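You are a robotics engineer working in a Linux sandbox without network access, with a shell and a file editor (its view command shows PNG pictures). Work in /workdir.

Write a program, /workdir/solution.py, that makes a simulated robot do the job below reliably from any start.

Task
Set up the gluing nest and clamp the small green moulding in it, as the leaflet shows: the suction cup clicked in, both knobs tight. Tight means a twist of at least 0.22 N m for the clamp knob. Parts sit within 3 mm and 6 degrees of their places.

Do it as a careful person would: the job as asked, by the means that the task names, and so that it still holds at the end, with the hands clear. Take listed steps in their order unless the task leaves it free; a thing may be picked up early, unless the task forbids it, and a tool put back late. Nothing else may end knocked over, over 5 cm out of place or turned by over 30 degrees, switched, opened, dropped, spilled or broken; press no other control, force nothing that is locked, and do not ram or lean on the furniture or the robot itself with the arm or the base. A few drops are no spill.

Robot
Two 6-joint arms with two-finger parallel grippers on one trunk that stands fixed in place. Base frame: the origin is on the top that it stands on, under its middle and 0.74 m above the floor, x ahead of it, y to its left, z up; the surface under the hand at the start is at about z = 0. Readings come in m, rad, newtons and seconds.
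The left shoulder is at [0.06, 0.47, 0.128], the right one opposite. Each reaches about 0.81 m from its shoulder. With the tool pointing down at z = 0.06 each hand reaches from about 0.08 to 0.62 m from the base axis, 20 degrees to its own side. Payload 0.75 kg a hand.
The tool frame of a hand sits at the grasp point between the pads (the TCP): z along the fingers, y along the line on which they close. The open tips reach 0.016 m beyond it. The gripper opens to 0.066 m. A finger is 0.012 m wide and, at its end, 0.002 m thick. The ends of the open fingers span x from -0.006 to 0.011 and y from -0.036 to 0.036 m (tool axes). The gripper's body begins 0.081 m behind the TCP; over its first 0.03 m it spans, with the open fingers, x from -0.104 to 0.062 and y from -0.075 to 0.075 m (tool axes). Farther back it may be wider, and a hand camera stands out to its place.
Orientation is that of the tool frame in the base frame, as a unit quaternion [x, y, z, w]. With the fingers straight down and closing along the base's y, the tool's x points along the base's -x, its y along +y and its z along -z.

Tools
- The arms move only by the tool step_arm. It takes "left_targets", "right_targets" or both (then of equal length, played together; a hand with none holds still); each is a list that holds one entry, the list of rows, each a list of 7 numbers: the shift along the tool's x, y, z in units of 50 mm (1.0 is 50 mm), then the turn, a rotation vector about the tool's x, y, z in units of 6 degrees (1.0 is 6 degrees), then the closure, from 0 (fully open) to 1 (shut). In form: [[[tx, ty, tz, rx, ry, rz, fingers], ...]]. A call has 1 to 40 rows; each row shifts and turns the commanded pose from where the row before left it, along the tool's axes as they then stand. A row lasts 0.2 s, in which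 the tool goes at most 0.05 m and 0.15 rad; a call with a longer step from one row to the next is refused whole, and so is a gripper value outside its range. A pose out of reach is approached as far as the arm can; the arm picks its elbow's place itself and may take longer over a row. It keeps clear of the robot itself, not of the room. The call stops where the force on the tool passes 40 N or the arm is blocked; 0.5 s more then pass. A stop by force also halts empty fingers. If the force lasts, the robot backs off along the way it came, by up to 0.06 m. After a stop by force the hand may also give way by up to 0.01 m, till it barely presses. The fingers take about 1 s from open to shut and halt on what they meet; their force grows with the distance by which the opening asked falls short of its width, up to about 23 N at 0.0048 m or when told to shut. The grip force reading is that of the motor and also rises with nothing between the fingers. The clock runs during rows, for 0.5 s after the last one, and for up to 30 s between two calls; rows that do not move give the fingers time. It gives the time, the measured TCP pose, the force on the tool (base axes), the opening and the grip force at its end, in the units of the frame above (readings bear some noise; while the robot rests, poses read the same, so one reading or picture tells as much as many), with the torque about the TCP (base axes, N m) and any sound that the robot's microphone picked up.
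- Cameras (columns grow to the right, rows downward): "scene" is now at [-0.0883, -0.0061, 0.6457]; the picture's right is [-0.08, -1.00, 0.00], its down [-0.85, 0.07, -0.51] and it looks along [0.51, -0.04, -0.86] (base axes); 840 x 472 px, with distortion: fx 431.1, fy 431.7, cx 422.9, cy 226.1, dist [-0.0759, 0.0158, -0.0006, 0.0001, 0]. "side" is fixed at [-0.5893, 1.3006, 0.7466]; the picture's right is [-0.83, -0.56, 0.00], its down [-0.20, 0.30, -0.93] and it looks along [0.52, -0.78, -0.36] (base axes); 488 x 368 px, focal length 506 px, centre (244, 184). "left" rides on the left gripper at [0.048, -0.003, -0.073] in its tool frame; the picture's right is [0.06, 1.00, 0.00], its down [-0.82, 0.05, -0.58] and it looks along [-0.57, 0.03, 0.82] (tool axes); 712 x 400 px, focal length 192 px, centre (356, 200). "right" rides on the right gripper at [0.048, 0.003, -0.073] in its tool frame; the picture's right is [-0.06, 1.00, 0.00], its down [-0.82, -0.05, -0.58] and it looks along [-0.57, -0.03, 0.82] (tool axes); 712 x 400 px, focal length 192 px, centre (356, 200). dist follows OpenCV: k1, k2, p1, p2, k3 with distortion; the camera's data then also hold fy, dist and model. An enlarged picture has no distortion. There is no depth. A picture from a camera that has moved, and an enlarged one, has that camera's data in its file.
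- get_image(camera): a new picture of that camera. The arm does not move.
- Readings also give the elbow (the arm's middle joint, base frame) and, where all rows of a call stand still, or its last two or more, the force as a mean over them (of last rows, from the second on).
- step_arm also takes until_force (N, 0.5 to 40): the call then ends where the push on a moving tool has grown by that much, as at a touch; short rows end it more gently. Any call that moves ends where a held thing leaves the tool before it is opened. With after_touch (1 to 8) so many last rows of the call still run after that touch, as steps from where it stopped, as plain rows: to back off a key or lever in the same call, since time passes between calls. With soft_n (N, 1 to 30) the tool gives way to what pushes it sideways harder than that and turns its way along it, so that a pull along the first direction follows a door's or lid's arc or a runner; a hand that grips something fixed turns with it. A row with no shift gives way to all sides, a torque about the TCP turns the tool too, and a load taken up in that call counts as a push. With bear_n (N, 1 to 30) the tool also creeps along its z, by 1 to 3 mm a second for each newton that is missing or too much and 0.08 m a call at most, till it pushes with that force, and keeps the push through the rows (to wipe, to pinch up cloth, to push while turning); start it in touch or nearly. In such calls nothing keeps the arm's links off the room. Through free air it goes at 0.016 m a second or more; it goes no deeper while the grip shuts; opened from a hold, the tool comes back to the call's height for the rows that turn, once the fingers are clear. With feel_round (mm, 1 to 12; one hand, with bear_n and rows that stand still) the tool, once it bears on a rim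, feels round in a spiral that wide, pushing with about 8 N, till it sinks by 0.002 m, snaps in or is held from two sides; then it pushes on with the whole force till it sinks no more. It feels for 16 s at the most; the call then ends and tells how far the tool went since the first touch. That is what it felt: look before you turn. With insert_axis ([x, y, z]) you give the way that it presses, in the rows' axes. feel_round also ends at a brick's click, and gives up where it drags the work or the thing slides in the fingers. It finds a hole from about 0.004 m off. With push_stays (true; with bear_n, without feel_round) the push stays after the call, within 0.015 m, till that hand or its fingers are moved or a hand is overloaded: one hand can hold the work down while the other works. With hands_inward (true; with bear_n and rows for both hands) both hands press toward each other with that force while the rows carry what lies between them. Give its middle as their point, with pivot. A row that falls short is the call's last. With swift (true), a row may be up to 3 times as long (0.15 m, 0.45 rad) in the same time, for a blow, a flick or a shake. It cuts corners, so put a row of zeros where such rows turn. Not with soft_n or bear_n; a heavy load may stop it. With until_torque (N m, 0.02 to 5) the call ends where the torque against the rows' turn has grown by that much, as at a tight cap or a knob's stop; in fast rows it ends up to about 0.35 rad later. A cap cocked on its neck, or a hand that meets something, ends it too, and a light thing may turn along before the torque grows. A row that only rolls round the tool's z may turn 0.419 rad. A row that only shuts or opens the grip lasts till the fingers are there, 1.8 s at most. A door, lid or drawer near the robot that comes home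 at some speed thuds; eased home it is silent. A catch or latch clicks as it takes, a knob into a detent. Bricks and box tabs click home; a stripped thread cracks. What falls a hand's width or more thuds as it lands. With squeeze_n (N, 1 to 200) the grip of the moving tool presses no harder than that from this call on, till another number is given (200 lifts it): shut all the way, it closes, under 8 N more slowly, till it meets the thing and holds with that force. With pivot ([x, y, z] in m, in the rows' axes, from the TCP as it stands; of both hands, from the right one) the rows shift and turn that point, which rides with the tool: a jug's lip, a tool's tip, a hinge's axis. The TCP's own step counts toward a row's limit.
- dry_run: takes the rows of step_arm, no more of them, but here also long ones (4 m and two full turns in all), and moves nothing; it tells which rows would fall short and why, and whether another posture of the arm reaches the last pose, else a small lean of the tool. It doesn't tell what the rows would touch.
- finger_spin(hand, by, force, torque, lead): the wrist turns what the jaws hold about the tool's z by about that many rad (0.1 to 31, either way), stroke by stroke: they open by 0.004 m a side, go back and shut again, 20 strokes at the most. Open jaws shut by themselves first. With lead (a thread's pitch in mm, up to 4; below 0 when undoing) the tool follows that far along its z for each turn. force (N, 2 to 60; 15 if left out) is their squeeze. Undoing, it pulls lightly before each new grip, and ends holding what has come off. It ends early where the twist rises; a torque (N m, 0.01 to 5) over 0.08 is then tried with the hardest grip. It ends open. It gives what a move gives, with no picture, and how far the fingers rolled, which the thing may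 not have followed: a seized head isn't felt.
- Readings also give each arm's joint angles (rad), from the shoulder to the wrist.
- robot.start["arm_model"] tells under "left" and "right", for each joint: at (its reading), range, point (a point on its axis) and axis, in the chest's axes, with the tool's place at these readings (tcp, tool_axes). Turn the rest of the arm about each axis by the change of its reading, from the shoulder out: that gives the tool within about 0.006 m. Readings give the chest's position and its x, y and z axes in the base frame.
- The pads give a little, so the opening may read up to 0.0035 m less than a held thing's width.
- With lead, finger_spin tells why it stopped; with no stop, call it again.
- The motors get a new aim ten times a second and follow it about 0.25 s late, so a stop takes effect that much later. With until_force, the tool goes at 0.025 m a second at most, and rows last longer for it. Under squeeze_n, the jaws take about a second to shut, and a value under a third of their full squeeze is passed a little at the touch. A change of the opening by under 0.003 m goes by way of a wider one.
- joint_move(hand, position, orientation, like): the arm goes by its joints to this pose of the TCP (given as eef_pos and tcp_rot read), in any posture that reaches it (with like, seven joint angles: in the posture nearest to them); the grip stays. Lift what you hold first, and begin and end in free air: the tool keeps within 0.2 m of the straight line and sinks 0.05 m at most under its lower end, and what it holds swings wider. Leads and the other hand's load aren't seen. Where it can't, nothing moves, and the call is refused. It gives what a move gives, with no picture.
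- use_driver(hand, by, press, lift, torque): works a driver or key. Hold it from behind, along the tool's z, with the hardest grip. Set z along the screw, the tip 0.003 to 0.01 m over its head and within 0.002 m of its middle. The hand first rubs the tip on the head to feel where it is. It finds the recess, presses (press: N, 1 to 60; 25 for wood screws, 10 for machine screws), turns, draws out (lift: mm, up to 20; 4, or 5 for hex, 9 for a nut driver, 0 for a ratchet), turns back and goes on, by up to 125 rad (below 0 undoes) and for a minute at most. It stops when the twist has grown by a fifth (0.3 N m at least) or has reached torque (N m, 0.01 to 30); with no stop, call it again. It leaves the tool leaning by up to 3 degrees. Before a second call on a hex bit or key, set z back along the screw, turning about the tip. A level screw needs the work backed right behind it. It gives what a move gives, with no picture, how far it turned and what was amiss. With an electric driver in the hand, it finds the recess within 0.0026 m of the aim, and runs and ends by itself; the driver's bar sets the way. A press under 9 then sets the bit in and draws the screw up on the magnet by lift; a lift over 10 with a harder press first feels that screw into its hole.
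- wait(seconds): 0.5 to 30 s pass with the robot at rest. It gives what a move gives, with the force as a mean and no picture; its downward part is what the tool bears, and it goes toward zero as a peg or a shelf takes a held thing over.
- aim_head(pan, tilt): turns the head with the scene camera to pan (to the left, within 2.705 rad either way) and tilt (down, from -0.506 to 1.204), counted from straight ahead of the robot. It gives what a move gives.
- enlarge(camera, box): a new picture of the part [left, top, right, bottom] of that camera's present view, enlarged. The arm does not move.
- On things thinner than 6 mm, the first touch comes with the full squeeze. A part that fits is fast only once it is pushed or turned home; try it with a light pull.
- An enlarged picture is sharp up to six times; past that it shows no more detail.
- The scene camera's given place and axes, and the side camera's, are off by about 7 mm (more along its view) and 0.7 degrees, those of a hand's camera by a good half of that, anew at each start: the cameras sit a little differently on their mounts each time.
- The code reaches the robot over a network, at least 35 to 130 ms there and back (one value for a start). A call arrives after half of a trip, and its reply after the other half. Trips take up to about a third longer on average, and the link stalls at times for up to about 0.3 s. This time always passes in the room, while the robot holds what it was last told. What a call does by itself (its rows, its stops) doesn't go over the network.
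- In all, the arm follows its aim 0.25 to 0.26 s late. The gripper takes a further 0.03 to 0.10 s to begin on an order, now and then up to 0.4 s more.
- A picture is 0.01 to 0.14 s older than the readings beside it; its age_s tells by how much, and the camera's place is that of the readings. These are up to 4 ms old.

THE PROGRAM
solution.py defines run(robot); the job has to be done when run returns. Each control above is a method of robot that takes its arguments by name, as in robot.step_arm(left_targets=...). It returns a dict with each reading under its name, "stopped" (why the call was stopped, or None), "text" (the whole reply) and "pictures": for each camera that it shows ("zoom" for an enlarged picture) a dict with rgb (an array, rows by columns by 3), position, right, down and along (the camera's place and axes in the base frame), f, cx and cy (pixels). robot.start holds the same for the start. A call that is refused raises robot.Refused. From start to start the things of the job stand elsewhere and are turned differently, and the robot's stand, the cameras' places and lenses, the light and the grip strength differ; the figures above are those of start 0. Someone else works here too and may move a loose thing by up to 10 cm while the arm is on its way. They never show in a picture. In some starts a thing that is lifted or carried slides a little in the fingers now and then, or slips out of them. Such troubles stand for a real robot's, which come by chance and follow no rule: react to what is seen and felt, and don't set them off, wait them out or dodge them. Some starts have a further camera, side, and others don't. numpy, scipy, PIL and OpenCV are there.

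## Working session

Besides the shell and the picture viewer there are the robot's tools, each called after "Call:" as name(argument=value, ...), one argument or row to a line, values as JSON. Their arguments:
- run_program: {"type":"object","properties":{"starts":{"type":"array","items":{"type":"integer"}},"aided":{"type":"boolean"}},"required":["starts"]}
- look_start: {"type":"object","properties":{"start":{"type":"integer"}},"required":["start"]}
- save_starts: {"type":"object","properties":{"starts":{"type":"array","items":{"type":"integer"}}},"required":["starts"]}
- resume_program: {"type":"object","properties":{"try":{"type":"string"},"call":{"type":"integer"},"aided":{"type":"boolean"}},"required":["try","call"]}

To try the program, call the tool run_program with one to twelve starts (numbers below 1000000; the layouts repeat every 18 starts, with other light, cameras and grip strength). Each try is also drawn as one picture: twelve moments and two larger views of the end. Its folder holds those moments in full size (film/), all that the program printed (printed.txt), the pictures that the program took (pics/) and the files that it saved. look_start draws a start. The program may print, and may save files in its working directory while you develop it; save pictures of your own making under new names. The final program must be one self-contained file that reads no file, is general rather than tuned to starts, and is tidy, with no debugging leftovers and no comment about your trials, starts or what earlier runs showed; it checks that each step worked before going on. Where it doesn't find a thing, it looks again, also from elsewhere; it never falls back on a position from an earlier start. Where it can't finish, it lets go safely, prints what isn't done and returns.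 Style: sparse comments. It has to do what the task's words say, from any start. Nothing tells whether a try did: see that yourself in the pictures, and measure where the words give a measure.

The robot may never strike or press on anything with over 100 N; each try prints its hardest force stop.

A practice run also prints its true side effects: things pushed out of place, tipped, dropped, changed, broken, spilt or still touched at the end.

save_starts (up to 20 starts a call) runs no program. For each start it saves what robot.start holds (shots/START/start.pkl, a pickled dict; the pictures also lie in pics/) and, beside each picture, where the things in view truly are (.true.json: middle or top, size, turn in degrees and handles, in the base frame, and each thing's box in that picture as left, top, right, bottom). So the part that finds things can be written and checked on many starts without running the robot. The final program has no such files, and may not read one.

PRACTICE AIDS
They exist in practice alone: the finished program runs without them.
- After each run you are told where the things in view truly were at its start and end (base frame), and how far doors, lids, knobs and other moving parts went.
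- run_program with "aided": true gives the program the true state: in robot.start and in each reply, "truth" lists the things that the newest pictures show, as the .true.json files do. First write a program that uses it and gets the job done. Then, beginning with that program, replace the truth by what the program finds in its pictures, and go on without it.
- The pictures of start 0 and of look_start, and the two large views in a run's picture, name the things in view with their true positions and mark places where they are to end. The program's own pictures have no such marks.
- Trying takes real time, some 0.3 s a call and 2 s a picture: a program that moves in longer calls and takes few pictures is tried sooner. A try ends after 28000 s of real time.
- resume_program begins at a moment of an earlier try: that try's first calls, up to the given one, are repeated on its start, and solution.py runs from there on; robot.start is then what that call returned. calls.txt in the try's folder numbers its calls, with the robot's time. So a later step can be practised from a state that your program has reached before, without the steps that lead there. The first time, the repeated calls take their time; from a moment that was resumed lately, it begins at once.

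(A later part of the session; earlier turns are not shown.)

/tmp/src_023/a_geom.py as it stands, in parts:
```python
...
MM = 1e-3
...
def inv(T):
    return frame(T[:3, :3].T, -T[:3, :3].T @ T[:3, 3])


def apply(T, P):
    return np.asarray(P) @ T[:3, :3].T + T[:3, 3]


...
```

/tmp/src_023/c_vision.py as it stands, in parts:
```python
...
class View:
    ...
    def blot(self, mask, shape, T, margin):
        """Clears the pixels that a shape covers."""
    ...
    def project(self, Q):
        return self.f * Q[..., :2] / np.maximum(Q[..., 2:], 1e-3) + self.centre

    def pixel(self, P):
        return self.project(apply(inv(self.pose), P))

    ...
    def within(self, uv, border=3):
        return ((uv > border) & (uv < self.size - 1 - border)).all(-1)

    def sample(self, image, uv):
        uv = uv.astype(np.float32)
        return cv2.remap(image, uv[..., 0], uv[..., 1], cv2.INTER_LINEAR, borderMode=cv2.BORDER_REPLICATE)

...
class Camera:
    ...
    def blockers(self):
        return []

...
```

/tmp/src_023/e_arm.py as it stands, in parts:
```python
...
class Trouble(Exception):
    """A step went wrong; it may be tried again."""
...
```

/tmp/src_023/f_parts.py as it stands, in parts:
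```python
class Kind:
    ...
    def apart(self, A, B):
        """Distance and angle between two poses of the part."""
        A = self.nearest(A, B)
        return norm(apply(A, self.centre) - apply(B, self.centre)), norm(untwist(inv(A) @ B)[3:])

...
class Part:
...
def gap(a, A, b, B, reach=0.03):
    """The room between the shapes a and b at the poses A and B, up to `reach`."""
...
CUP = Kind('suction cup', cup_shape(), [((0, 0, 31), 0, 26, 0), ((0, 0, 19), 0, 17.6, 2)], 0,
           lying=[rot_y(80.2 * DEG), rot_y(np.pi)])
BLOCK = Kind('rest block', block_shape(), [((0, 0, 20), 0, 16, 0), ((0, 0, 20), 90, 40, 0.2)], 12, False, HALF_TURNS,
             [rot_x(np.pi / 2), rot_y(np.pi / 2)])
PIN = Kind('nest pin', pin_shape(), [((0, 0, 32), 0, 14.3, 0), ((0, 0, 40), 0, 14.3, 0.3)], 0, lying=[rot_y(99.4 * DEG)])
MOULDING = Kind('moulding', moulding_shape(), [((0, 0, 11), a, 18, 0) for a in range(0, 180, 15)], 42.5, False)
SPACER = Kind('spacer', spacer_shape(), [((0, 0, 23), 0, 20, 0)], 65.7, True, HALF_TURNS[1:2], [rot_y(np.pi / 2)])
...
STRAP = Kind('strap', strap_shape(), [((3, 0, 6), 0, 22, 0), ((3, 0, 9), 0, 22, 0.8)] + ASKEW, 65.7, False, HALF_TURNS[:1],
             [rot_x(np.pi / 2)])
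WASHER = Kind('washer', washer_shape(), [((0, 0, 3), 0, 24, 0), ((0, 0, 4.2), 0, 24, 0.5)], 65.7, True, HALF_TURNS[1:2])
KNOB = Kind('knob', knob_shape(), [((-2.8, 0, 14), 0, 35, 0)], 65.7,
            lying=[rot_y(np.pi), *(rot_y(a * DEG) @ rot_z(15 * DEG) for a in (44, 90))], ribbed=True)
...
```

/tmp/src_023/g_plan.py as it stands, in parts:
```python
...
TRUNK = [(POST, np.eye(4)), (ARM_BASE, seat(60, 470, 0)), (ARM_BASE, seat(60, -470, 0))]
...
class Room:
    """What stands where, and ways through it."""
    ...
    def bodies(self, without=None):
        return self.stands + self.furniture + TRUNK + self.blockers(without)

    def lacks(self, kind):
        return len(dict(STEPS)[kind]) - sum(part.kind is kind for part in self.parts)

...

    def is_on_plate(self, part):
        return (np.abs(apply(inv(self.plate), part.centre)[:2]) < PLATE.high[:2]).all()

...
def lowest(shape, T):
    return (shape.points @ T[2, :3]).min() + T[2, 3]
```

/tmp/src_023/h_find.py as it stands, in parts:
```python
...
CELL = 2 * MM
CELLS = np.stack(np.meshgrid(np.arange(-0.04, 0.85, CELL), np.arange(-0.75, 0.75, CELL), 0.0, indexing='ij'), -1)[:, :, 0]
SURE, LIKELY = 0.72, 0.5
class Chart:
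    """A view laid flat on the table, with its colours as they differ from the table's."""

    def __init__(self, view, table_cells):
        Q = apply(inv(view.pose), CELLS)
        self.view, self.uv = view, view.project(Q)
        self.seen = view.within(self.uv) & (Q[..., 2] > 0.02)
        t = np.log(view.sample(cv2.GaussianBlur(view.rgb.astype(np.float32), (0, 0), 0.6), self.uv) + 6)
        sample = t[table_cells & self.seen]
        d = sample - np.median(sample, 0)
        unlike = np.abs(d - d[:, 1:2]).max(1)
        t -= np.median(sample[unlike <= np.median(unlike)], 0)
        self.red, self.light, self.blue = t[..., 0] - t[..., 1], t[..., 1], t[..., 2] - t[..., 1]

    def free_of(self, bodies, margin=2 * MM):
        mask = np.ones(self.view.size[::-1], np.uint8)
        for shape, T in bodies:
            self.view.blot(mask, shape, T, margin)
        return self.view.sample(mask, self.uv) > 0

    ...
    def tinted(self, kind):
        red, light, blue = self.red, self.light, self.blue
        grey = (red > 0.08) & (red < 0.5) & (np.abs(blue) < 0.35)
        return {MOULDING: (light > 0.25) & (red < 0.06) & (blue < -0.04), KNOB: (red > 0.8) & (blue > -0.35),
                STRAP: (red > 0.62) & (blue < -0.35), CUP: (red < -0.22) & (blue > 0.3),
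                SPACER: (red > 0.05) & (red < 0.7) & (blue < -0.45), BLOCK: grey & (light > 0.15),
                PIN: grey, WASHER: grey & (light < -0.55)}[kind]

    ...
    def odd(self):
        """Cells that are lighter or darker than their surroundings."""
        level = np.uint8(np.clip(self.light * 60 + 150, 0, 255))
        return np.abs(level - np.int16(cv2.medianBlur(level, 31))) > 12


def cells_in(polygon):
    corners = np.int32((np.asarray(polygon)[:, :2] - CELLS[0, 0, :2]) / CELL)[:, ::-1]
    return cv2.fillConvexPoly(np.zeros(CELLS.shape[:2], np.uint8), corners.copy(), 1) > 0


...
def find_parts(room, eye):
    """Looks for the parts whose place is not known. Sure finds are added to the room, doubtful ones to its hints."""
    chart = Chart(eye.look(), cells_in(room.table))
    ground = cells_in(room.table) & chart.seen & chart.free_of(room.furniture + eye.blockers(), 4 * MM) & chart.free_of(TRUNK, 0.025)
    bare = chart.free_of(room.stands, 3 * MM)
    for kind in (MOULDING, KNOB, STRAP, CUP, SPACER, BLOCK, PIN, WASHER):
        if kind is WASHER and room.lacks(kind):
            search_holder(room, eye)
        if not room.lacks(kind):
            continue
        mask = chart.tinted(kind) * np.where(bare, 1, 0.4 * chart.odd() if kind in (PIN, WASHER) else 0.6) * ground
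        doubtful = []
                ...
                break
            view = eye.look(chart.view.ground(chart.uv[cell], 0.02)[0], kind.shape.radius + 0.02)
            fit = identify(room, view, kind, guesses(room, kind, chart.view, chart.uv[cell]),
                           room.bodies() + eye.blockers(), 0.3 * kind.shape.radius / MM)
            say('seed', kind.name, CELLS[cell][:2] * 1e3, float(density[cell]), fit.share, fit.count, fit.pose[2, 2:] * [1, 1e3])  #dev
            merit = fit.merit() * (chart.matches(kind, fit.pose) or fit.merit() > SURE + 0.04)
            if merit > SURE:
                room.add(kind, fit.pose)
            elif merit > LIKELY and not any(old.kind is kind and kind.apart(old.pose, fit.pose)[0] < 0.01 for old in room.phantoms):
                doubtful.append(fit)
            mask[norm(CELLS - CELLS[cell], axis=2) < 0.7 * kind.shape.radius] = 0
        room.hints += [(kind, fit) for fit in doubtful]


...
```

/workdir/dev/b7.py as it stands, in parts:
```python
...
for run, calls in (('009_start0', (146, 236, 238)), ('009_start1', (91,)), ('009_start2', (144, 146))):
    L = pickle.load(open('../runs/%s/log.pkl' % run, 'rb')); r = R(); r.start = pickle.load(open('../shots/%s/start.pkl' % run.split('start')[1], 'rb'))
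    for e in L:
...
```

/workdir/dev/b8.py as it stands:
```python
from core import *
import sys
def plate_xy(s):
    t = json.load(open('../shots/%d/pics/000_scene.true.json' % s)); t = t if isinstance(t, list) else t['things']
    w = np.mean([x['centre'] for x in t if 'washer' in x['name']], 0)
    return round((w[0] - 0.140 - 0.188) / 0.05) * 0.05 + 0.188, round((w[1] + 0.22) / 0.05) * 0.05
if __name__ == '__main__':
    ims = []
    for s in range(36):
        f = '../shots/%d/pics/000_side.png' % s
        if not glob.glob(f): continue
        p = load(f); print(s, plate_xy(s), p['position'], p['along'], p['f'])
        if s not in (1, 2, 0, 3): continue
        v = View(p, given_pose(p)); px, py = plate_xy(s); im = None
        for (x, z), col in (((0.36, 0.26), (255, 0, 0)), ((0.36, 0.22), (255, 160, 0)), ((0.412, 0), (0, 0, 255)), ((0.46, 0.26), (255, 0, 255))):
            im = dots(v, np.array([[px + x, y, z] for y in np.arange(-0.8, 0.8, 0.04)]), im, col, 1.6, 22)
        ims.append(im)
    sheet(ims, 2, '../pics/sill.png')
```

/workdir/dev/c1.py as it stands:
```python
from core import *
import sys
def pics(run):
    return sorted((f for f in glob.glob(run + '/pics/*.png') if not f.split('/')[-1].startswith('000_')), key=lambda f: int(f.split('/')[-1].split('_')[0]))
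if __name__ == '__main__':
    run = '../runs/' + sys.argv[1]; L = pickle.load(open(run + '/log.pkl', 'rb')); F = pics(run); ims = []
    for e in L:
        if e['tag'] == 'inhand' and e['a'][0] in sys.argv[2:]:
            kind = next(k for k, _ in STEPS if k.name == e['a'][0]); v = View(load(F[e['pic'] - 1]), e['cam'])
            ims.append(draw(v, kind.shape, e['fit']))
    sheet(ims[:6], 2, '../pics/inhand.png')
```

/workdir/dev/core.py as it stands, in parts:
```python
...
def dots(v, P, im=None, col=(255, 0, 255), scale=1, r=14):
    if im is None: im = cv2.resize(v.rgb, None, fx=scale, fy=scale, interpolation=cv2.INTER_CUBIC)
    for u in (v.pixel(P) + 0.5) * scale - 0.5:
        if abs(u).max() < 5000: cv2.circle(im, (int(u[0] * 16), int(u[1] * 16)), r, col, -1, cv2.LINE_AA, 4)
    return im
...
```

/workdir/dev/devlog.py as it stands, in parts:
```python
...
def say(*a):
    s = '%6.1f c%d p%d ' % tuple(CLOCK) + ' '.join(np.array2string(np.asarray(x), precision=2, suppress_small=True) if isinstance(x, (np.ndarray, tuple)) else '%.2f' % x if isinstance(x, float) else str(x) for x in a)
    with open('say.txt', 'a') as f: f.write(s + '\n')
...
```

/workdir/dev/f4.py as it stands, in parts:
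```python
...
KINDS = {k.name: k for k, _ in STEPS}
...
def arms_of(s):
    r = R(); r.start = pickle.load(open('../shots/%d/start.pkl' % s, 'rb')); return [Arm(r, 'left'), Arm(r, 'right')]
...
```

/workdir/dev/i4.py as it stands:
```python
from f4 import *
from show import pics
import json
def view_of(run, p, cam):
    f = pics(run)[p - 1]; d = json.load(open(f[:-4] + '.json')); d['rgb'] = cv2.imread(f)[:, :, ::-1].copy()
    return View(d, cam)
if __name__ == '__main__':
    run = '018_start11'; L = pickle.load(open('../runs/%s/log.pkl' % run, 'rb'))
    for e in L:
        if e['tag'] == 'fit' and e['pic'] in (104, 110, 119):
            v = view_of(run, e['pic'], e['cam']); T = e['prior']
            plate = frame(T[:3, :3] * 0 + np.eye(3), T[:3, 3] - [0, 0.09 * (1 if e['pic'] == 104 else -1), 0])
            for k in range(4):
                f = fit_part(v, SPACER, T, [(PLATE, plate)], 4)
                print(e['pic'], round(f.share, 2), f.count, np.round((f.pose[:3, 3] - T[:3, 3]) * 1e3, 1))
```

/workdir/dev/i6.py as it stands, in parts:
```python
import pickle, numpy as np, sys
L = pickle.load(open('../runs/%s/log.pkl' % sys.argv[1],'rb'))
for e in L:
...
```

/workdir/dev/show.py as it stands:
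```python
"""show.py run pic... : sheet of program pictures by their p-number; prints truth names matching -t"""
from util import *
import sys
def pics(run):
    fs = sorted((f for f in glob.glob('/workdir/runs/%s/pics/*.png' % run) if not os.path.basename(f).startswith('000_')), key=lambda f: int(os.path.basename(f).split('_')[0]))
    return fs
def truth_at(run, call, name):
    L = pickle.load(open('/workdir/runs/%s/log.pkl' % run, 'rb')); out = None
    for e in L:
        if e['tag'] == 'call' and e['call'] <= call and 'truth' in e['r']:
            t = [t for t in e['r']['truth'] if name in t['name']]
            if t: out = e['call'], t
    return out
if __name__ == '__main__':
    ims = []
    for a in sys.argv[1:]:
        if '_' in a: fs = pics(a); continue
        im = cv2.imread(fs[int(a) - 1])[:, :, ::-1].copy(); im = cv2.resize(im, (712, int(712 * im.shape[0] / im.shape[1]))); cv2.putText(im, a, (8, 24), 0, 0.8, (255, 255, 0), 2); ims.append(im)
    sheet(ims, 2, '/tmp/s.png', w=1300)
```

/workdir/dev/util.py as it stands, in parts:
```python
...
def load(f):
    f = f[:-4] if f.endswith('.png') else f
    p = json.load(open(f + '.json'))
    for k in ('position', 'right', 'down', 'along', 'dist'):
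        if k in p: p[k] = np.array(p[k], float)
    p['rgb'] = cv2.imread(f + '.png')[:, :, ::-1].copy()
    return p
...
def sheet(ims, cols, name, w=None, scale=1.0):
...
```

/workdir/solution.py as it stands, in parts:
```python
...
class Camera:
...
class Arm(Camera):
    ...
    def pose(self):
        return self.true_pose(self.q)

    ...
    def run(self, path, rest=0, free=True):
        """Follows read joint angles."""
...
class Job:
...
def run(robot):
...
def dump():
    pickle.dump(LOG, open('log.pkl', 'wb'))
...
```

```bash
cd /workdir/dev
ls ../runs/023_start18/pics | head -8; cat ../runs/023_start18/pics/000_left.json; ls ../runs/023_start18/pics/*zoom.json | head -1 | xargs cat; python3 - <<'E'
import pickle
L = pickle.load(open('../runs/023_start18/log.pkl','rb'))
print(L[0]['a'], L[0]['r'].keys())
s = pickle.load(open('../shots/18/start.pkl','rb')); print(s.keys()); print(s['left_eef_pos'], s['left_joint angles']); print(s['pictures']['scene'].keys())
E
cat core.py | head; head -20 d1.py; head -30 f4.py
```

```text
000_left.json
000_left.png
000_right.json
000_right.png
000_scene.json
000_scene.png
000_side.json
000_side.png
{"position": [0.2566, 0.1782, 0.3214], "right": [-0.06, 0.9982, 0.0083], "down": [0.8201, 0.0445, 0.5704], "along": [0.569, 0.041, -0.8213], "f": 191.9, "cx": 356.0, "cy": 200.0, "age_s": 0.098}{"position": [-0.0894, 0.0, 0.6442], "right": [0.0003, -1.0, 0.0], "down": [-0.8674, -0.0002, -0.4976], "along": [0.4976, 0.0001, -0.8674], "f": 300.8, "cx": 422.9, "cy": 226.6, "age_s": 0.074}('joint_move',) dict_keys(['stopped', 'text', 'clock', 'left_eef_pos', 'left_tcp_rot', 'left_contact_force', 'left_ft_torque', 'left_width', 'left_gripper_force', 'left_joint angles', 'left_elbow', 'right_eef_pos', 'right_tcp_rot', 'right_contact_force',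 'right_ft_torque', 'right_width', 'right_gripper_force', 'right_joint angles', 'right_elbow', 'chest position', 'chest axes', 'head pan, tilt', 'truth'])
dict_keys(['stopped', 'text', 'clock', 'left_eef_pos', 'left_tcp_rot', 'left_contact_force', 'left_ft_torque', 'left_width', 'left_gripper_force', 'left_joint angles', 'left_elbow', 'right_eef_pos', 'right_tcp_rot', 'right_contact_force', 'right_ft_torque', 'right_width', 'right_gripper_force', 'right_joint angles', 'right_elbow', 'chest position', 'chest axes', 'head pan, tilt', 'pictures', 'arm_model'])
[0.3043, 0.1826, 0.248] [0.866, 0.072, 0.0, 1.417, 0.002, 1.665, 0.867]
dict_keys(['position', 'right', 'down', 'along', 'f', 'cx', 'cy', 'fy', 'dist', 'model', 'age_s', 'rgb'])
import glob as _g, os as _o
for _f in sorted(_g.glob('/workdir/src/[a-y]_*.py')): exec(compile(open(_f).read(), _f, 'exec'))
from util import load, sheet, runlog, json, pickle, glob
np.set_printoptions(precision=4, suppress=True, linewidth=170)
def dots(v, P, im=None, col=(255, 0, 255), scale=1, r=14):
    if im is None: im = cv2.resize(v.rgb, None, fx=scale, fy=scale, interpolation=cv2.INTER_CUBIC)
    for u in (v.pixel(P) + 0.5) * scale - 0.5:
        if abs(u).max() < 5000: cv2.circle(im, (int(u[0] * 16), int(u[1] * 16)), r, col, -1, cv2.LINE_AA, 4)
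    return im
def draw(v, shape, T, im=None, col=(255, 0, 255), scale=1, blockers=()):
from core import *
from c1 import pics
from b8 import plate_xy
STARTS = [18, 19, 20, 21, 24, 25, 27, 28, 29, 32, 33, 34]
def truth(s):
    t = json.load(open('../shots/%d/pics/000_scene.true.json' % s)); return t if isinstance(t, list) else t['things']
def tiles(s): return [load(f) for f in pics('../runs/010_start%d' % s)]
def stitch(P, k=3):
    w = P[0]; f = w['f'] * k
    im = cv2.resize(w['rgb'], None, fx=k, fy=k, interpolation=cv2.INTER_CUBIC)
    for p in P[1:]:
        a = f / p['f']; M = np.array([[a, 0, w['cx'] * k - 0.5 - a * (p['cx'] - 0.5)], [0, a, w['cy'] * k - 0.5 - a * (p['cy'] - 0.5)]])
        cv2.warpAffine(p['rgb'], M, im.shape[1::-1], im, cv2.INTER_LINEAR, cv2.BORDER_TRANSPARENT)
    return dict(w, rgb=im, f=f, cx=w['cx'] * k, cy=w['cy'] * k)
if __name__ == '__main__':
    P = tiles(18)
    for p in P: print(p['rgb'].shape, p['f'], p['cx'], p['cy'], p['along'], p['position'])
    cv2.imwrite('../pics/mosaic.png', stitch(P)['rgb'][100:1150, 150:2400, ::-1])
    sheet([tiles(s)[0]['rgb'] for s in STARTS], 3, '../pics/wides.png', w=1800)
from f1 import *
import os
KINDS = {k.name: k for k, _ in STEPS}
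class R: pass
def arms_of(s):
    r = R(); r.start = pickle.load(open('../shots/%d/start.pkl' % s, 'rb')); return [Arm(r, 'left'), Arm(r, 'right')]
def room_of(s):
    px, py = plate_xy(s); P = frame(p=[px, py, PLATE_TOP]); tr = truth(s)
    leaf = next(t for t in tr if t['name'] == 'leaflet'); F = raised(P, -PLATE_TOP)
    room = Room(P, F @ seat(140, 270, 0), F @ seat(140, -220, 0), frame(rot_z((leaf['yaw'] + 90) * DEG), [leaf['centre'][0] - 0.094, leaf['centre'][1], 0]), apply(F, [(-0.4, -0.58, 0), (0.403, -0.58, 0), (0.403, 0.58, 0), (-0.4, 0.58, 0)]))
    seen = []
    if os.path.exists('room%d.pkl' % (s % 18 + 18)):
        st, _, _, seen = pickle.load(open('room%d.pkl' % (s % 18 + 18), 'rb')); seen = [(n, P @ inv(st[0]) @ T) for n, T in seen]
    for t in tr:
        kind = next((k for k, _ in STEPS if k.name in t['name']), None)
        if kind is None: continue
        c = np.array(t['centre']); m = [T for n, T in seen if n == kind.name and norm(apply(T, kind.shape.middle) - c) < 0.012]
        if m: T = m[0]
        else:
            T = frame(rot_z((t['yaw'] + (90 if kind is BLOCK else 0)) * DEG)) @ kind.rests[1 if t['tilt'] > 45 else 0]
            T = shifted(T, np.r_[(c - apply(T, kind.shape.middle))[:2], t['foot_top_z'][0] if t['tilt'] < 10 else 0])
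        room.parts.append(Part(kind, T))
    return room
def park(arm): return frame(DOWN, [0.25, 0.5 * arm.side, 0.25])
def go(room, arm, T, load=None):
    try: path = room.route(arm, T, load)
    except Trouble as e: print('    NO ROUTE', arm.name, arm.pose[:3, 3], arm.q, '->', T[:3, 3], arm.joints_for(T), load and load[0].kind.name); path = []
    arm.q = arm.joints_for(T); return len(path)
if __name__ == '__main__':
  for s in [int(a) for a in sys.argv[1:]]:
```

```bash
cd /workdir/dev; cat > replay.py <<'E'
"""replay.py run [last call]: replays a run's own solution.py on its log; writes runs/RUN/views.pkl (camera pose + room per picture)"""
import sys, os, pickle, json, types, cv2, numpy as np
from show import pics
class Stop(BaseException): pass
class Refused(Exception): pass
class Replay:
    Refused = Refused
    def __init__(s, run, last):
        s.calls = [e for e in pickle.load(open('../runs/%s/log.pkl' % run, 'rb')) if e['tag'] == 'call']
        s.start = pickle.load(open('../shots/%s/start.pkl' % run.split('start')[1], 'rb'))
        s.fs, s.k, s.p, s.last = pics(run), 0, 0, last
    def __getattr__(s, name):
        def f(**kw):
            if s.k >= min(s.last, len(s.calls)): raise Stop()
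            e = s.calls[s.k]; s.k += 1
            if e['a'][0] != name or name == 'enlarge' and e['kw'] != kw: print('diverged at', s.k, name, kw, e['kw']); raise Stop()
            r = dict(e['r'])
            if e['pic'] > s.p:
                s.p += 1; f = s.fs[s.p - 1]; d = json.load(open(f[:-4] + '.json')); d['rgb'] = cv2.imread(f)[:, :, ::-1].copy()
                r['pictures'] = {'zoom' if name == 'enlarge' else kw.get('camera', 'scene'): d}
            return r
        return f
def replay(run, last=10 ** 6):
    m = types.ModuleType('sol'); exec(compile(open('../runs/%s/solution.py' % run).read(), 'sol', 'exec'), m.__dict__)
    m.say = m.note = m.dump = lambda *a, **k: None; m.Spy = lambda r: r
    robot, views, jobs = Replay(run, last), {}, []
    look, init = m.Camera.look, m.Job.__init__
    def job_init(j, r): init(j, r); jobs.append(j)
    def spy_look(c, *a):
        v = look(c, *a); j = jobs[0]; room = j.room
        views[robot.p] = dict(cam=c.name, pose=v.pose.copy(), wide=not a, call=robot.k,
            arms=[dict(q=x.q.copy(), errors=x.errors.copy(), width=x.width, lens=x.lens, cov=x.cov.copy(), closure=x.closure) for x in j.arms],
            room=room and ([T for _, T in room.stands], room.furniture[0][1], room.table, [(p.kind.name, p.pose.copy(), p.seat is not None) for p in room.parts]),
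            load=j.load and (j.load[0].kind.name, j.load[1].copy()))
        return v
    m.Camera.look, m.Job.__init__ = spy_look, job_init
    try: m.run(robot)
    except Stop: pass
    pickle.dump(views, open('../runs/%s/views.pkl' % run, 'wb')); print(run, 'replayed to call', robot.k, 'picture', robot.p)
if __name__ == '__main__':
    replay(sys.argv[1], *map(int, sys.argv[2:]))
E
export OMP_NUM_THREADS=1; (time python3 replay.py 023_start18 700) > /tmp/r18.txt 2>&1 &
(time python3 replay.py 023_start21 300) > /tmp/r21.txt 2>&1; wait; cat /tmp/r18.txt /tmp/r21.txt
```

```text
023_start18 replayed to call 700 picture 309

real	4m58.986s
user	4m56.715s
sys	0m1.959s
023_start21 replayed to call 300 picture 98

real	0m48.526s
user	0m47.287s
sys	0m0.701s
```

```bash
cd /workdir/dev; cat > j1.py <<'E'
from i4 import *
def state(run, p):
    V = pickle.load(open('../runs/%s/views.pkl' % run, 'rb'))[p]
    arms = arms_of(int(run.split('start')[1]))
    for a, d in zip(arms, V['arms']): a.__dict__.update(d)
    st, leaf, table, parts = V['room']; room = Room(st[0], st[1], st[2], leaf, table)
    for n, T, seated in parts: room.parts.append(Part(KINDS[n], T)); room.parts[-1].seat = 1 if seated else None
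    eye = {a.name: a for a in arms}.get(V['cam'])
    return room, arms, eye, view_of(run, p, V['pose']), V
if __name__ == '__main__':
    ims = []
    for p in (37, 150, 205):
        room, arms, eye, v, V = state('023_start18', p)
        chart = Chart(v, cells_in(room.table))
        mask = np.ones(v.size[::-1], np.uint8)
        for shape, T in room.furniture + eye.blockers(): v.blot(mask, shape, T, 4 * MM)
        im = v.rgb.copy(); im[mask == 0] = im[mask == 0] * [1, 0.6, 0.6]
        ims.append(dots(v, room.table, im, r=60))
        ground = cells_in(room.table) & chart.seen & chart.free_of(room.furniture + eye.blockers(), 4 * MM)
        im = v.sample(v.rgb, chart.uv); im[~ground] //= 2; im[chart.tinted(PIN) & ground] = 255, 0, 255
        ims.append(cv2.resize(im[250:400, 400:667][::-1, ::-1], (712, 400), interpolation=cv2.INTER_NEAREST))
        i, j = ((v.ground(v.pixel(np.array([[0.61, 0.268, 0.02]])), 0) - CELLS[0, 0])[0, :2] / CELL).astype(int)
        print(p, v.pose[:3, 3], chart.red[i-3:i+4, j], chart.light[i-3:i+4, j], chart.blue[i-3:i+4, j], room.table)
    sheet(ims, 2, '/tmp/s.png', w=1400)
E
python3 j1.py
```

```text
37 [0.4226 0.3293 0.203 ] [-0.0769 -0.0975 -0.1104 -0.1239 -0.1394 -0.1473 -0.1652] [0.5885 0.5783 0.5698 0.5725 0.5814 0.5834 0.5893] [-0.0576 -0.0597 -0.0561 -0.0552 -0.0616 -0.0608 -0.0665] [[-0.0421 -0.5832  0.    ]
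 [ 0.6687 -0.5852  0.    ]
 [ 0.6721  0.6046  0.    ]
 [-0.0387  0.6067  0.    ]]
150 [0.4555 0.4622 0.2023] [-0.0899 -0.1356 -0.1764 -0.1986 -0.2034 -0.2042 -0.1856] [0.7382 0.6991 0.6491 0.6159 0.6005 0.5876 0.5768] [-0.0445 -0.0612 -0.0819 -0.0901 -0.0901 -0.0933 -0.0922] [[-0.0421 -0.5832  0.    ]
 [ 0.6687 -0.5852  0.    ]
 [ 0.6721  0.6046  0.    ]
 [-0.0387  0.6067  0.    ]]
205 [0.4223 0.3293 0.201 ] [-0.0789 -0.1003 -0.1206 -0.1443 -0.1582 -0.1723 -0.1857] [0.3075 0.302  0.3017 0.3063 0.3111 0.3098 0.3106] [-0.0959 -0.0986 -0.0974 -0.1018 -0.1024 -0.1031 -0.1008] [[-0.0421 -0.5832  0.    ]
 [ 0.6687 -0.5852  0.    ]
 [ 0.6721  0.6046  0.    ]
 [-0.0387  0.6067  0.    ]]
```

View /tmp/s.png

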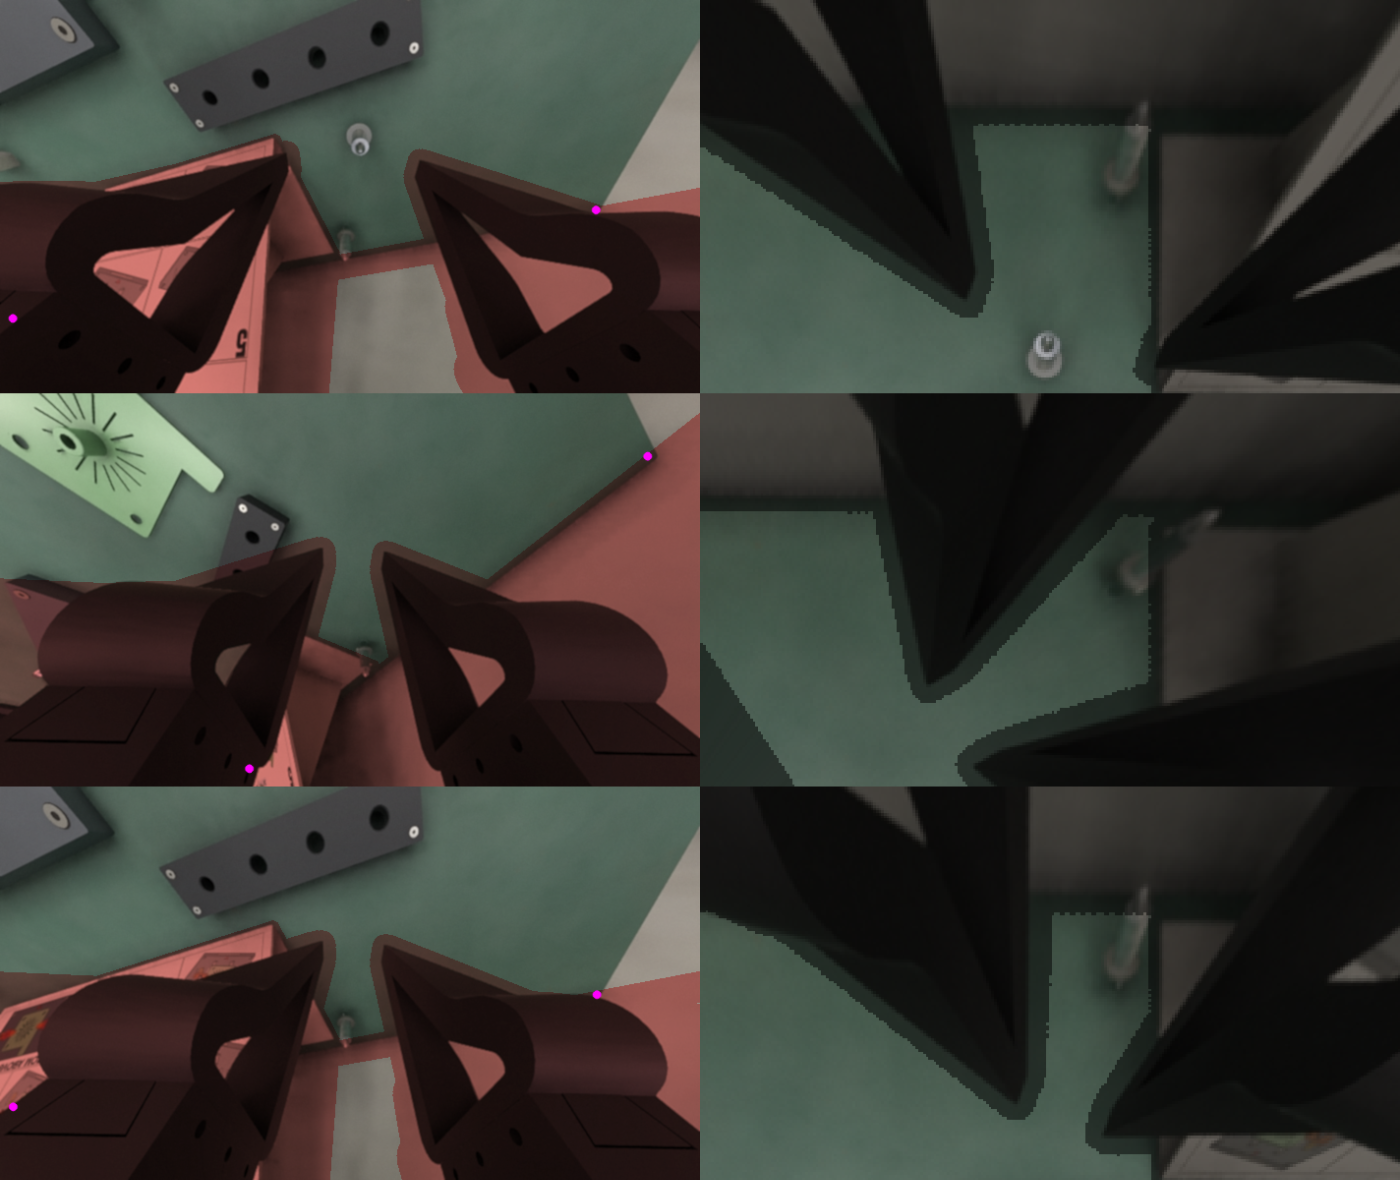

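```bash
cd /workdir
python3 - <<'E'
import re
p='src/h_find.py'; s=open(p).read()
s=s.replace('''    def __init__(self, view, table_cells):
        Q = apply(inv(view.pose), CELLS)
        self.view, self.uv = view, view.project(Q)
        self.seen = view.within(self.uv) & (Q[..., 2] > 0.02)
        t = np.log(view.sample(cv2.GaussianBlur(view.rgb.astype(np.float32), (0, 0), 0.6), self.uv) + 6)
        sample = t[table_cells & self.seen]
''','''    def __init__(self, view, table_cells, bodies=()):
        Q = apply(inv(view.pose), CELLS)
        self.view, self.uv = view, view.project(Q)
        self.seen = view.within(self.uv) & (Q[..., 2] > 0.02)
        t = np.log(view.sample(cv2.GaussianBlur(view.rgb.astype(np.float32), (0, 0), 0.6), self.uv) + 6)
        sample = t[table_cells & self.seen & self.free_of(bodies)]
        if len(sample) < 100:
            raise Trouble('the table is not in view')
''')
s=s.replace('''    chart = Chart(eye.look(), cells_in(room.table))
    ground = cells_in(room.table) & chart.seen &''','''    on_table = cv2.erode(np.uint8(cells_in(room.table)), np.ones((11, 11))) > 0
    chart = Chart(eye.look(), on_table, room.bodies() + eye.blockers())
    ground = on_table & chart.seen &''')
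s=s.replace('''            elif merit > LIKELY and not any(old.kind is kind and kind.apart(old.pose, fit.pose)[0] < 0.01 for old in room.phantoms):
''','''            elif merit > LIKELY and room.is_credible(kind, fit.pose):
''')
open(p,'w').write(s)
p='src/g_plan.py'; s=open(p).read()
s=s.replace('''    def is_on_plate(self, part):''','''    def is_credible(self, kind, T):
        """Whether a doubtful find is neither sunk into something nor known to be false."""
        free = min(lowest(kind.shape, T), *(gap(kind.shape, T, *stand) for stand in self.stands[1:]))
        return free > -3 * MM and not any(old.kind is kind and kind.apart(old.pose, T)[0] < 0.01 for old in self.phantoms)

    def is_on_plate(self, part):''')
open(p,'w').write(s)
E
cd dev; cat > j2.py <<'E'
from j1 import *
run = sys.argv[1]; V = pickle.load(open('../runs/%s/views.pkl' % run, 'rb'))
L = open('../runs/%s/say.txt' % run).read()
for p, d in V.items():
    if not d['wide'] or d['room'] is None or (' p%d   plate' % p) in L: continue
    room, arms, eye, v, _ = state(run, p); bl = eye.blockers() if eye else []
    on_table = cv2.erode(np.uint8(cells_in(room.table)), np.ones((11, 11))) > 0
    chart = Chart(v, on_table, room.bodies() + bl)
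    ground = on_table & chart.seen & chart.free_of(room.furniture + bl, 4 * MM) & chart.free_of(TRUNK, 0.025)
    bare = chart.free_of(room.stands, 3 * MM); out = []
    free = chart.free_of(room.blockers(), 3 * MM)
    for kind in (MOULDING, KNOB, STRAP, CUP, SPACER, BLOCK, PIN, WASHER):
        mask = chart.tinted(kind) * np.where(bare, 1, 0.4 * chart.odd() if kind in (PIN, WASHER) else 0.6) * ground
        density = cv2.GaussianBlur(np.float32(mask * free), (0, 0), 0.35 * kind.shape.radius / CELL)
        cell = np.unravel_index(density.argmax(), density.shape)
        if density[cell] > 0.15 and (room.lacks(kind) or len(sys.argv) > 2): out.append('%s %.2f %s' % (kind.name[-6:], density[cell], (CELLS[cell][:2] * 1e3).astype(int)))
    print(p, d['cam'], (d['pose'][:3, 3] * 1e3).astype(int), int((ground & bare).sum()), out)
E
python3 j2.py 023_start18 | cut -c1-150
```

```text
7 scene [-93   4 639] 125511 ['ulding 0.77 [272 356]', 'knob 0.97 [ 280 -547]', 'strap 0.75 [ 608 -385]', 'on cup 0.74 [216 236]', 'spacer 0.72 [ 182 
37 left [422 329 203] 22235 ['st pin 0.61 [624 260]']
38 right [ 412 -241  211] 22437 ['st pin 0.20 [ 400 -253]']
41 right [ 285 -210  210] 21503 ['st pin 0.22 [ 400 -167]']
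42 left [337 314 204] 20807 ['st pin 0.67 [632 262]']
43 left [388 151 198] 36377 ['st pin 0.29 [ 604 -573]']
50 right [ 376 -194  208] 30282 ['st pin 0.18 [ 400 -165]']
57 left [221 374 202] 56726 ['st pin 0.34 [ 368 -571]']
64 left [273  68 202] 29000 ['st pin 0.24 [ 408 -173]']
68 left [225  83 203] 19134 ['st pin 0.21 [398 372]']
69 right [ 127 -240  210] 40117 ['st pin 0.28 [ 412 -245]']
107 right [ 356 -256  209] 21899 ['st pin 0.20 [ 400 -249]']
108 scene [-93   4 639] 125511 ['st pin 0.21 [ 404 -173]']
115 right [ 333 -240  207] 24157 ['st pin 0.20 [ 400 -251]']
118 right [ 419 -285  209] 23091 ['st pin 0.24 [ 410 -251]']
119 left [284  56 200] 15234 ['st pin 0.21 [402 190]']
120 right [ 274 -325  211] 21081 ['st pin 0.22 [ 400 -167]']
121 right [165 -66 211] 31496 ['st pin 0.27 [402 224]']
122 left [369 361 196] 21450 ['st pin 0.23 [210 114]']
123 left [423 330 201] 21094 ['st pin 0.54 [624 260]']
124 left [220 375 202] 36836 ['st pin 0.27 [ 250 -563]']
125 right [ 317 -153  210] 25732 ['st pin 0.19 [ 396 -173]']
128 scene [-93   4 639] 125511 ['st pin 0.21 [ 404 -173]']
135 right [ 337 -299  209] 21636 ['st pin 0.16 [ 410 -253]']
136 right [ 419 -289  209] 23084 ['st pin 0.24 [ 412 -251]']
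137 right [281 -40 209] 18263 ['st pin 0.30 [ 410 -175]']
138 right [ 136 -323  207] 28801 ['st pin 0.23 [ 408 -165]']
139 right [278 -48 211] 24893 ['st pin 0.28 [406 192]']
146 left [339 256 202] 23503 []
150 left [455 462 202] 22350 ['st pin 0.52 [620 254]']
151 left [163 361 201] 40397 ['st pin 0.75 [ 566 -565]']
152 right [ 355 -258  210] 22049 ['st pin 0.20 [ 400 -249]']
153 scene [-93   4 639] 125511 ['st pin 0.21 [396 340]']
160 right [ 336 -241  211] 24208 ['st pin 0.20 [ 400 -251]']
163 right [ 410 -235  212] 20792 ['st pin 0.18 [ 406 -255]']
165 right [ 422 -319  208] 45013 ['st pin 0.36 [410 206]']
172 right [305 -84 208] 15011 ['st pin 0.28 [ 410 -171]']
173 right [ 252 -346  211] 25355 ['st pin 0.29 [ 412 -245]']
174 right [136  67 208] 27423 ['st pin 0.31 [402 230]']
175 left [375 361 198] 21264 ['st pin 0.24 [216 114]']
176 left [398 411 200] 21387 ['st pin 0.61 [626 254]']
177 left [128 286 202] 22744 ['st pin 0.62 [644 266]']
179 right [ 319 -234  208] 25479 []
180 scene [-93   4 639] 125511 ['st pin 0.21 [ 402 -173]']
187 right [ 332 -273  211] 25648 ['st pin 0.23 [ 400 -249]']
190 right [ 476 -248  209] 27329 ['st pin 0.22 [ 416 -249]']
191 right [ 408 -236  208] 20558 ['st pin 0.18 [ 402 -253]']
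195 right [ 191 -358  208] 46732 ['st pin 0.35 [524 590]']
202 right [ 342 -115  210] 17129 ['st pin 0.23 [ 406 -169]']
203 right [163 -63 207] 31050 ['st pin 0.28 [400 242]']
204 left [340 318 200] 20020 ['st pin 0.68 [634 262]']
205 left [422 329 200] 20994 ['st pin 0.60 [624 260]']
206 left [126 314 201] 25506 ['st pin 0.55 [642 260]']
209 right [ 358 -161  212] 21864 ['st pin 0.28 [436 192]']
216 scene [-93   4 639] 125511 ['st pin 0.21 [398 194]']
223 right [ 372 -195  209] 22588 ['st pin 0.20 [ 294 -211]']
230 right [ 361 -164  208] 22582 ['st pin 0.18 [ 400 -167]']
233 right [280 -42 206] 17659 ['st pin 0.30 [ 412 -175]']
234 right [ 225 -353  211] 39730 ['st pin 0.27 [ 412 -243]']
235 right [288 -21 210] 21089 ['st pin 0.27 [404 190]']
242 left [433 377 200] 49853 ['st pin 0.51 [622 258]']
243 left [369 211 200] 20555 ['st pin 0.62 [632 274]']
```

```bash
cd /workdir/dev; awk '{c=substr($2,2)+0; if (c>=556 && c<=672) print}' ../runs/023_start18/say.txt | cut -c1-170; echo; awk '{c=substr($2,2)+0; if (c>=215 && c<=275) print}' ../runs/023_start21/say.txt | cut -c1-200
```

```text
1085.0 c556 p276   in hand 0.98 151 [ 0.97 -0.05  2.05 -7.22  0.12  9.98] w 21.60
1090.6 c558 p277   plate right 1.00 106 moved [ 0.34 -0.04  0.32]
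1090.6 c559 p278   in hand 0.99 152 [-0.06  0.14  0.23 -0.7   0.01 -0.55] w 21.60
1095.7 c562 p278   lower [0.62 0.36 5.23] ang [ 0.3  -0.09  0.09] F 11.20
1098.7 c563 p278   JIGGLE -2.08
1098.7 c563 p278   lower [ 0.66 -0.5  -2.08] ang [-0.36  0.44 -0.08] F 1.10
1100.9 c564 p278   lower [0.65 1.01 7.26] ang [ 0.45 -0.06  0.1 ] F 14.50
1103.9 c565 p278   JIGGLE -2.65
1103.9 c565 p278   lower [ 0.01  0.34 -2.65] ang [-0.32  0.31 -0.22] F 1.70
1105.4 c566 p278   lower [0.06 1.08 1.91] ang [0.07 0.04 0.23] F 3.40
1105.4 c567 p279   in hand 0.99 132 [ 0.01  0.03 -1.54  0.26 -2.27 -0.37] w 21.60
1105.4 c567 p279   placed 1.24 2.31
1111.5 c571 p280   sight strap 0.95 131 [0.64 0.61] z 55.12 1.00
1111.5 c571 p280 PLAN washer right 2.66 from [ 407.87 -234.31   26.19] direct tilt 19.87 open 40.00
1122.7 c573 p281   sight washer 0.91 104 [0.77 0.15] z 28.97 -1.00
1130.6 c578 p281   width 22.60 of 24.00 miss [ 1.01 -0.81]
1133.8 c581 p282   in hand 0.98 116 [-0.1   0.06  0.22 -0.13 -0.17  0.05] w 22.60
1138.7 c583 p283   plate right 0.96 129 moved [0.01 0.01 0.03]
1138.7 c584 p284   in hand 0.98 114 [ 0.51  0.02  1.09 -0.05  0.4   0.02] w 22.60
1148.7 c590 p284   lower [0.49 2.79 8.24] ang [ 0.73 -0.33  0.25] F -1.20
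1151.4 c591 p284   lower [0.24 4.36 4.31] ang [ 1.63 -0.34  0.11] F 10.80
1153.4 c592 p284   lower [ 0.27  4.26 10.84] ang [ 1.65 -0.35  0.09] F 8.80
1153.4 c592 p284   BLOCKED
1155.8 c594 p285   in hand 0.47 52 [-1.2   0.17 -5.09 -0.39 10.7   0.08] w 22.60
1155.8 c594 p285   in hand 0.97 87 [-0.62 -0.02 -1.88 -1.17 24.53  0.28] w 22.60
1158.8 c596 p286   plate right 0.80 98 moved [0. 0. 0.]
1158.8 c597 p287   in hand 0.96 87 [ 0.05  0.02  0.01  0.03  0.07 -0.03] w 22.60
1166.4 c602 p287   lower [0.73 0.89 6.48] ang [0.44 0.25 0.09] F 9.30
1169.4 c603 p287   JIGGLE 5.53
1169.4 c603 p287   lower [0.14 1.37 5.53] ang [0.7  0.05 0.04] F 8.00
1172.3 c604 p287   JIGGLE -1.61
1172.3 c604 p287   lower [ 0.09  0.11 -1.61] ang [-0.01  0.11  0.11] F 0.20
1174.1 c605 p287   lower [0.29 0.58 2.17] ang [0.03 0.2  0.02] F 4.90
1175.7 c606 p287   lower [0.24 0.69 1.87] ang [0.02 0.1  0.14] F 5.20
1175.7 c607 p288   in hand 0.97 73 [ 0.04  0.03 -1.1  -0.37  8.71  0.07] w 22.60
1175.7 c607 p288   placed 1.62 8.75
1175.7 c607 p288   BLOCKED
1178.7 c609 p289   in hand 0.90 81 [ 0.1  -0.03 -0.21  0.03 -0.32 -0.03] w 22.60
1182.2 c611 p290   plate right 0.66 78 moved [0. 0. 0.]
1182.2 c612 p291   in hand 0.94 85 [-0.03 -0.01  0.06 -0.   -0.03  0.01] w 22.60
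1186.9 c615 p291   lower [ 0.28 -0.85  0.7 ] ang [-0.19 -0.01 -0.15] F 1.10
1188.5 c616 p291   lower [ 0.09 -1.06  3.01] ang [ 0.21  0.05 -0.11] F 2.70
1189.9 c617 p291   lower [0.13 0.   3.09] ang [ 0.8  -0.11 -0.13] F 5.20
1191.5 c618 p291   lower [-0.02  0.17  3.1 ] ang [ 1.16 -0.3   0.08] F 7.70
1194.5 c619 p291   JIGGLE 3.09
1196.5 c620 p291   lower [0.28 0.31 7.98] ang [ 0.82 -0.1   0.05] F 6.20
1198.9 c621 p291   lower [0.18 0.27 8.04] ang [ 1.1  -0.34  0.4 ] F 11.10
1201.9 c622 p291   JIGGLE 7.77
1201.9 c622 p291   lower [0.28 0.35 7.77] ang [1.13 0.03 0.18] F 12.60
1204.9 c623 p291   JIGGLE 7.66
1204.9 c623 p291   BLOCKED
1207.5 c625 p292   in hand 0.95 86 [ 0.14 -0.05 -0.33  0.27  0.05 -0.37] w 22.60
1209.5 c627 p293   plate right 0.74 87 moved [0. 0. 0.]
1209.5 c628 p294   in hand 0.94 85 [-0.11  0.02  0.19 -0.01  0.02  0.01] w 22.60
1214.7 c631 p294   lower [-0.16 -0.07  1.89] ang [-0.14  0.26  0.08] F 0.80
1216.4 c632 p294   lower [-0.47 -0.03  3.19] ang [0.09 0.06 0.18] F 1.70
1217.8 c633 p294   lower [-0.3   0.19  2.89] ang [0.25 0.14 0.1 ] F 4.20
1219.4 c634 p294   lower [-0.34  0.18  2.82] ang [0.45 0.28 0.09] F 5.70
1222.8 c636 p294   lower [-0.25  0.26  7.63] ang [ 0.89  0.53 -0.1 ] F 12.00
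1225.8 c637 p294   JIGGLE 7.82
1225.8 c637 p294   lower [-0.16  0.31  7.82] ang [ 0.93  0.05 -0.32] F 8.90
1228.8 c638 p294   JIGGLE 7.75
1228.8 c638 p294   lower [-0.09  0.35  7.75] ang [ 0.95  0.15 -0.39] F 7.50
1231.8 c639 p294   JIGGLE 7.73
1231.8 c639 p294   BLOCKED
1234.4 c641 p295   in hand 0.91 82 [ 0.02  0.   -0.03  0.01  0.03 -0.01] w 22.60
1234.4 c641 p295 TROUBLE advance the washer does not go onto its seat
1234.4 c641 p295 TROUBLE put_aside the washer cannot be set down as it is held
1241.4 c645 p295 PLAN washer left 1.63 from [266.43 100.76  87.84] direct tilt 0.21 open 40.00
1255.6 c648 p296   sight washer 0.87 104 [ 4.23 26.76] z 86.02 -0.89
1255.6 c648 p296 TROUBLE advance the washer lies otherwise than planned
1255.6 c648 p296 PLAN washer left 2.00 from [267.62 100.98  83.78] direct tilt 16.72 open 40.00
1267.4 c650 p297   sight washer 0.91 112 [1.69 6.84] z 80.06 0.84
1274.6 c654 p297   width 22.80 of 24.00 miss [ 0.38 -0.41]
1278.0 c657 p298   in hand 0.96 113 [ 1.15 -0.1  -1.48  0.76  2.08 -0.14] w 22.80
1284.0 c659 p299   plate left 0.81 223 moved [-0.01  0.02 -0.03]
1284.0 c660 p300   in hand 0.91 105 [-0.04  0.01  0.07  0.06 -0.17 -0.01] w 22.80
1289.1 c663 p300   lower [ 0.26  0.44 -1.25] ang [0.06 0.06 0.27] F 1.50
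1290.5 c664 p300   lower [ 0.34  0.1  -0.46] ang [0.14 0.03 0.31] F 1.90
1292.0 c665 p300   lower [0.6  0.25 1.  ] ang [-0.06 -0.07  0.25] F 8.60
1292.0 c666 p301   in hand 0.94 83 [ 0.13 -0.01 -0.09  0.16  0.67 -0.03] w 22.80
1292.0 c666 p301   placed 0.71 0.62
1298.0 c670 p302   sight washer 0.87 88 [0.81 0.35] z 66.62 1.00
1298.0 c670 p302 PLAN washer right 1.98 from [ 407.81 -184.28   26.39] direct tilt 0.47 open 40.00

 359.8 c217 p75   sight moulding 0.93 247 [1.42 0.06] z 52.16 1.00
 359.8 c217 p75 PLAN spacer right 0.48 from [  74.87 -303.9    17.36] direct tilt 10.33 open 36.00
 371.7 c220 p76   sight spacer 0.76 88 [0.73 0.46] z -0.32 1.00
 379.3 c225 p76   width 18.60 of 20.00 miss [ 0.83 -0.62]
 382.5 c227 p76 TROUBLE advance the spacer is not in the hand
 382.5 c227 p76 HUNT ['spacer'] [ 0.07 -0.3   0.03]
 383.4 c228 p76    TEXT step_arm stopped in row 1 (right hand): the held thing left the tool; the commanded pose is now the measured one
 383.4 c228 p76 TROUBLE lookout the right arm was stopped (stopped in row 1 (right hand): the held thing left the tool; the commanded pose is now the measured one)
 383.4 c228 p76 HUNT ['spacer'] None
 388.7 c232 p78 seed spacer [ 110. -290.] 0.84 0.90 89 [-0.    9.94]
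 388.7 c232 p78 PLAN spacer right 2.97 from [ 575.53 -294.65   16.99] direct tilt 30.62 open 36.00
 397.2 c234 p79   sight spacer 0.00 0 [0.26 0.  ] z -0.51 1.00
 397.2 c234 p79 TROUBLE advance the spacer is not where it was
 397.2 c234 p79 HUNT ['spacer'] [ 0.58 -0.29  0.03]
 405.5 c237 p81 seed spacer [ 536. -322.] 0.80 0.91 104 [ 1.   -0.89]
 405.5 c237 p81 PLAN spacer right 0.53 from [ 510.18 -318.12   16.61] direct tilt 9.87 open 36.00
 413.0 c239 p82   sight spacer 0.88 101 [0.99 0.29] z -0.03 1.00
 421.0 c244 p82   width 18.90 of 20.00 miss [ 0.65 -0.56]
 424.3 c247 p83   in hand 1.00 96 [-0.19 -0.04 -0.02 -0.   -0.04 -0.  ] w 18.90
 427.5 c248 p83    TEXT step_arm stopped in row 11 (right hand): the held thing left the tool; the commanded pose is now the measured one
 427.5 c248 p83 TROUBLE advance the right arm was stopped (stopped in row 11 (right hand): the held thing left the tool; the commanded pose is now the measured one)
 436.0 c250 p83 TROUBLE put_aside the spacer is not in the hand
 436.0 c250 p83 HUNT ['spacer'] [ 0.06 -0.14  0.03]
 438.5 c252 p84 HUNT ['spacer'] None
 443.1 c255 p86 seed spacer [ 438. -344.] 0.76 0.79 91 [ 1.  -4.1]
 443.1 c255 p86 PLAN spacer right 0.33 from [ 424.79 -333.73   13.4 ] direct tilt 9.29 open 36.00
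 449.0 c257 p87   sight spacer 0.97 110 [3.34 0.59] z -2.70 1.00
 457.1 c262 p87   width 18.60 of 20.00 miss [ 0.47 -0.49]
 460.5 c265 p88   in hand 0.89 84 [ 1.44  0.01  7.71 -0.2  -1.28  0.03] w 18.60
 466.0 c267 p89   plate right 0.95 155 moved [-0.03  0.09 -0.06]
 466.0 c268 p90   in hand 0.92 88 [ 0.57 -0.06  4.97  0.18  0.16 -0.03] w 18.60
 469.9 c270 p90   lower [0.27 1.21 1.47] ang [-0.2  0.5  0.1] F 1.70
 473.5 c271 p90   lower [-0.08  0.19 -3.48] ang [ 0.08 -0.09  0.22] F 0.00
 474.5 c272 p90   lower [0.06 0.05 0.44] ang [-0.01 -0.07  0.21] F 7.10
 474.5 c273 p91   in hand 0.95 61 [-0.88  0.    1.33 -0.24  0.62  0.04] w 18.60
 474.5 c273 p91   placed 1.98 0.63
```

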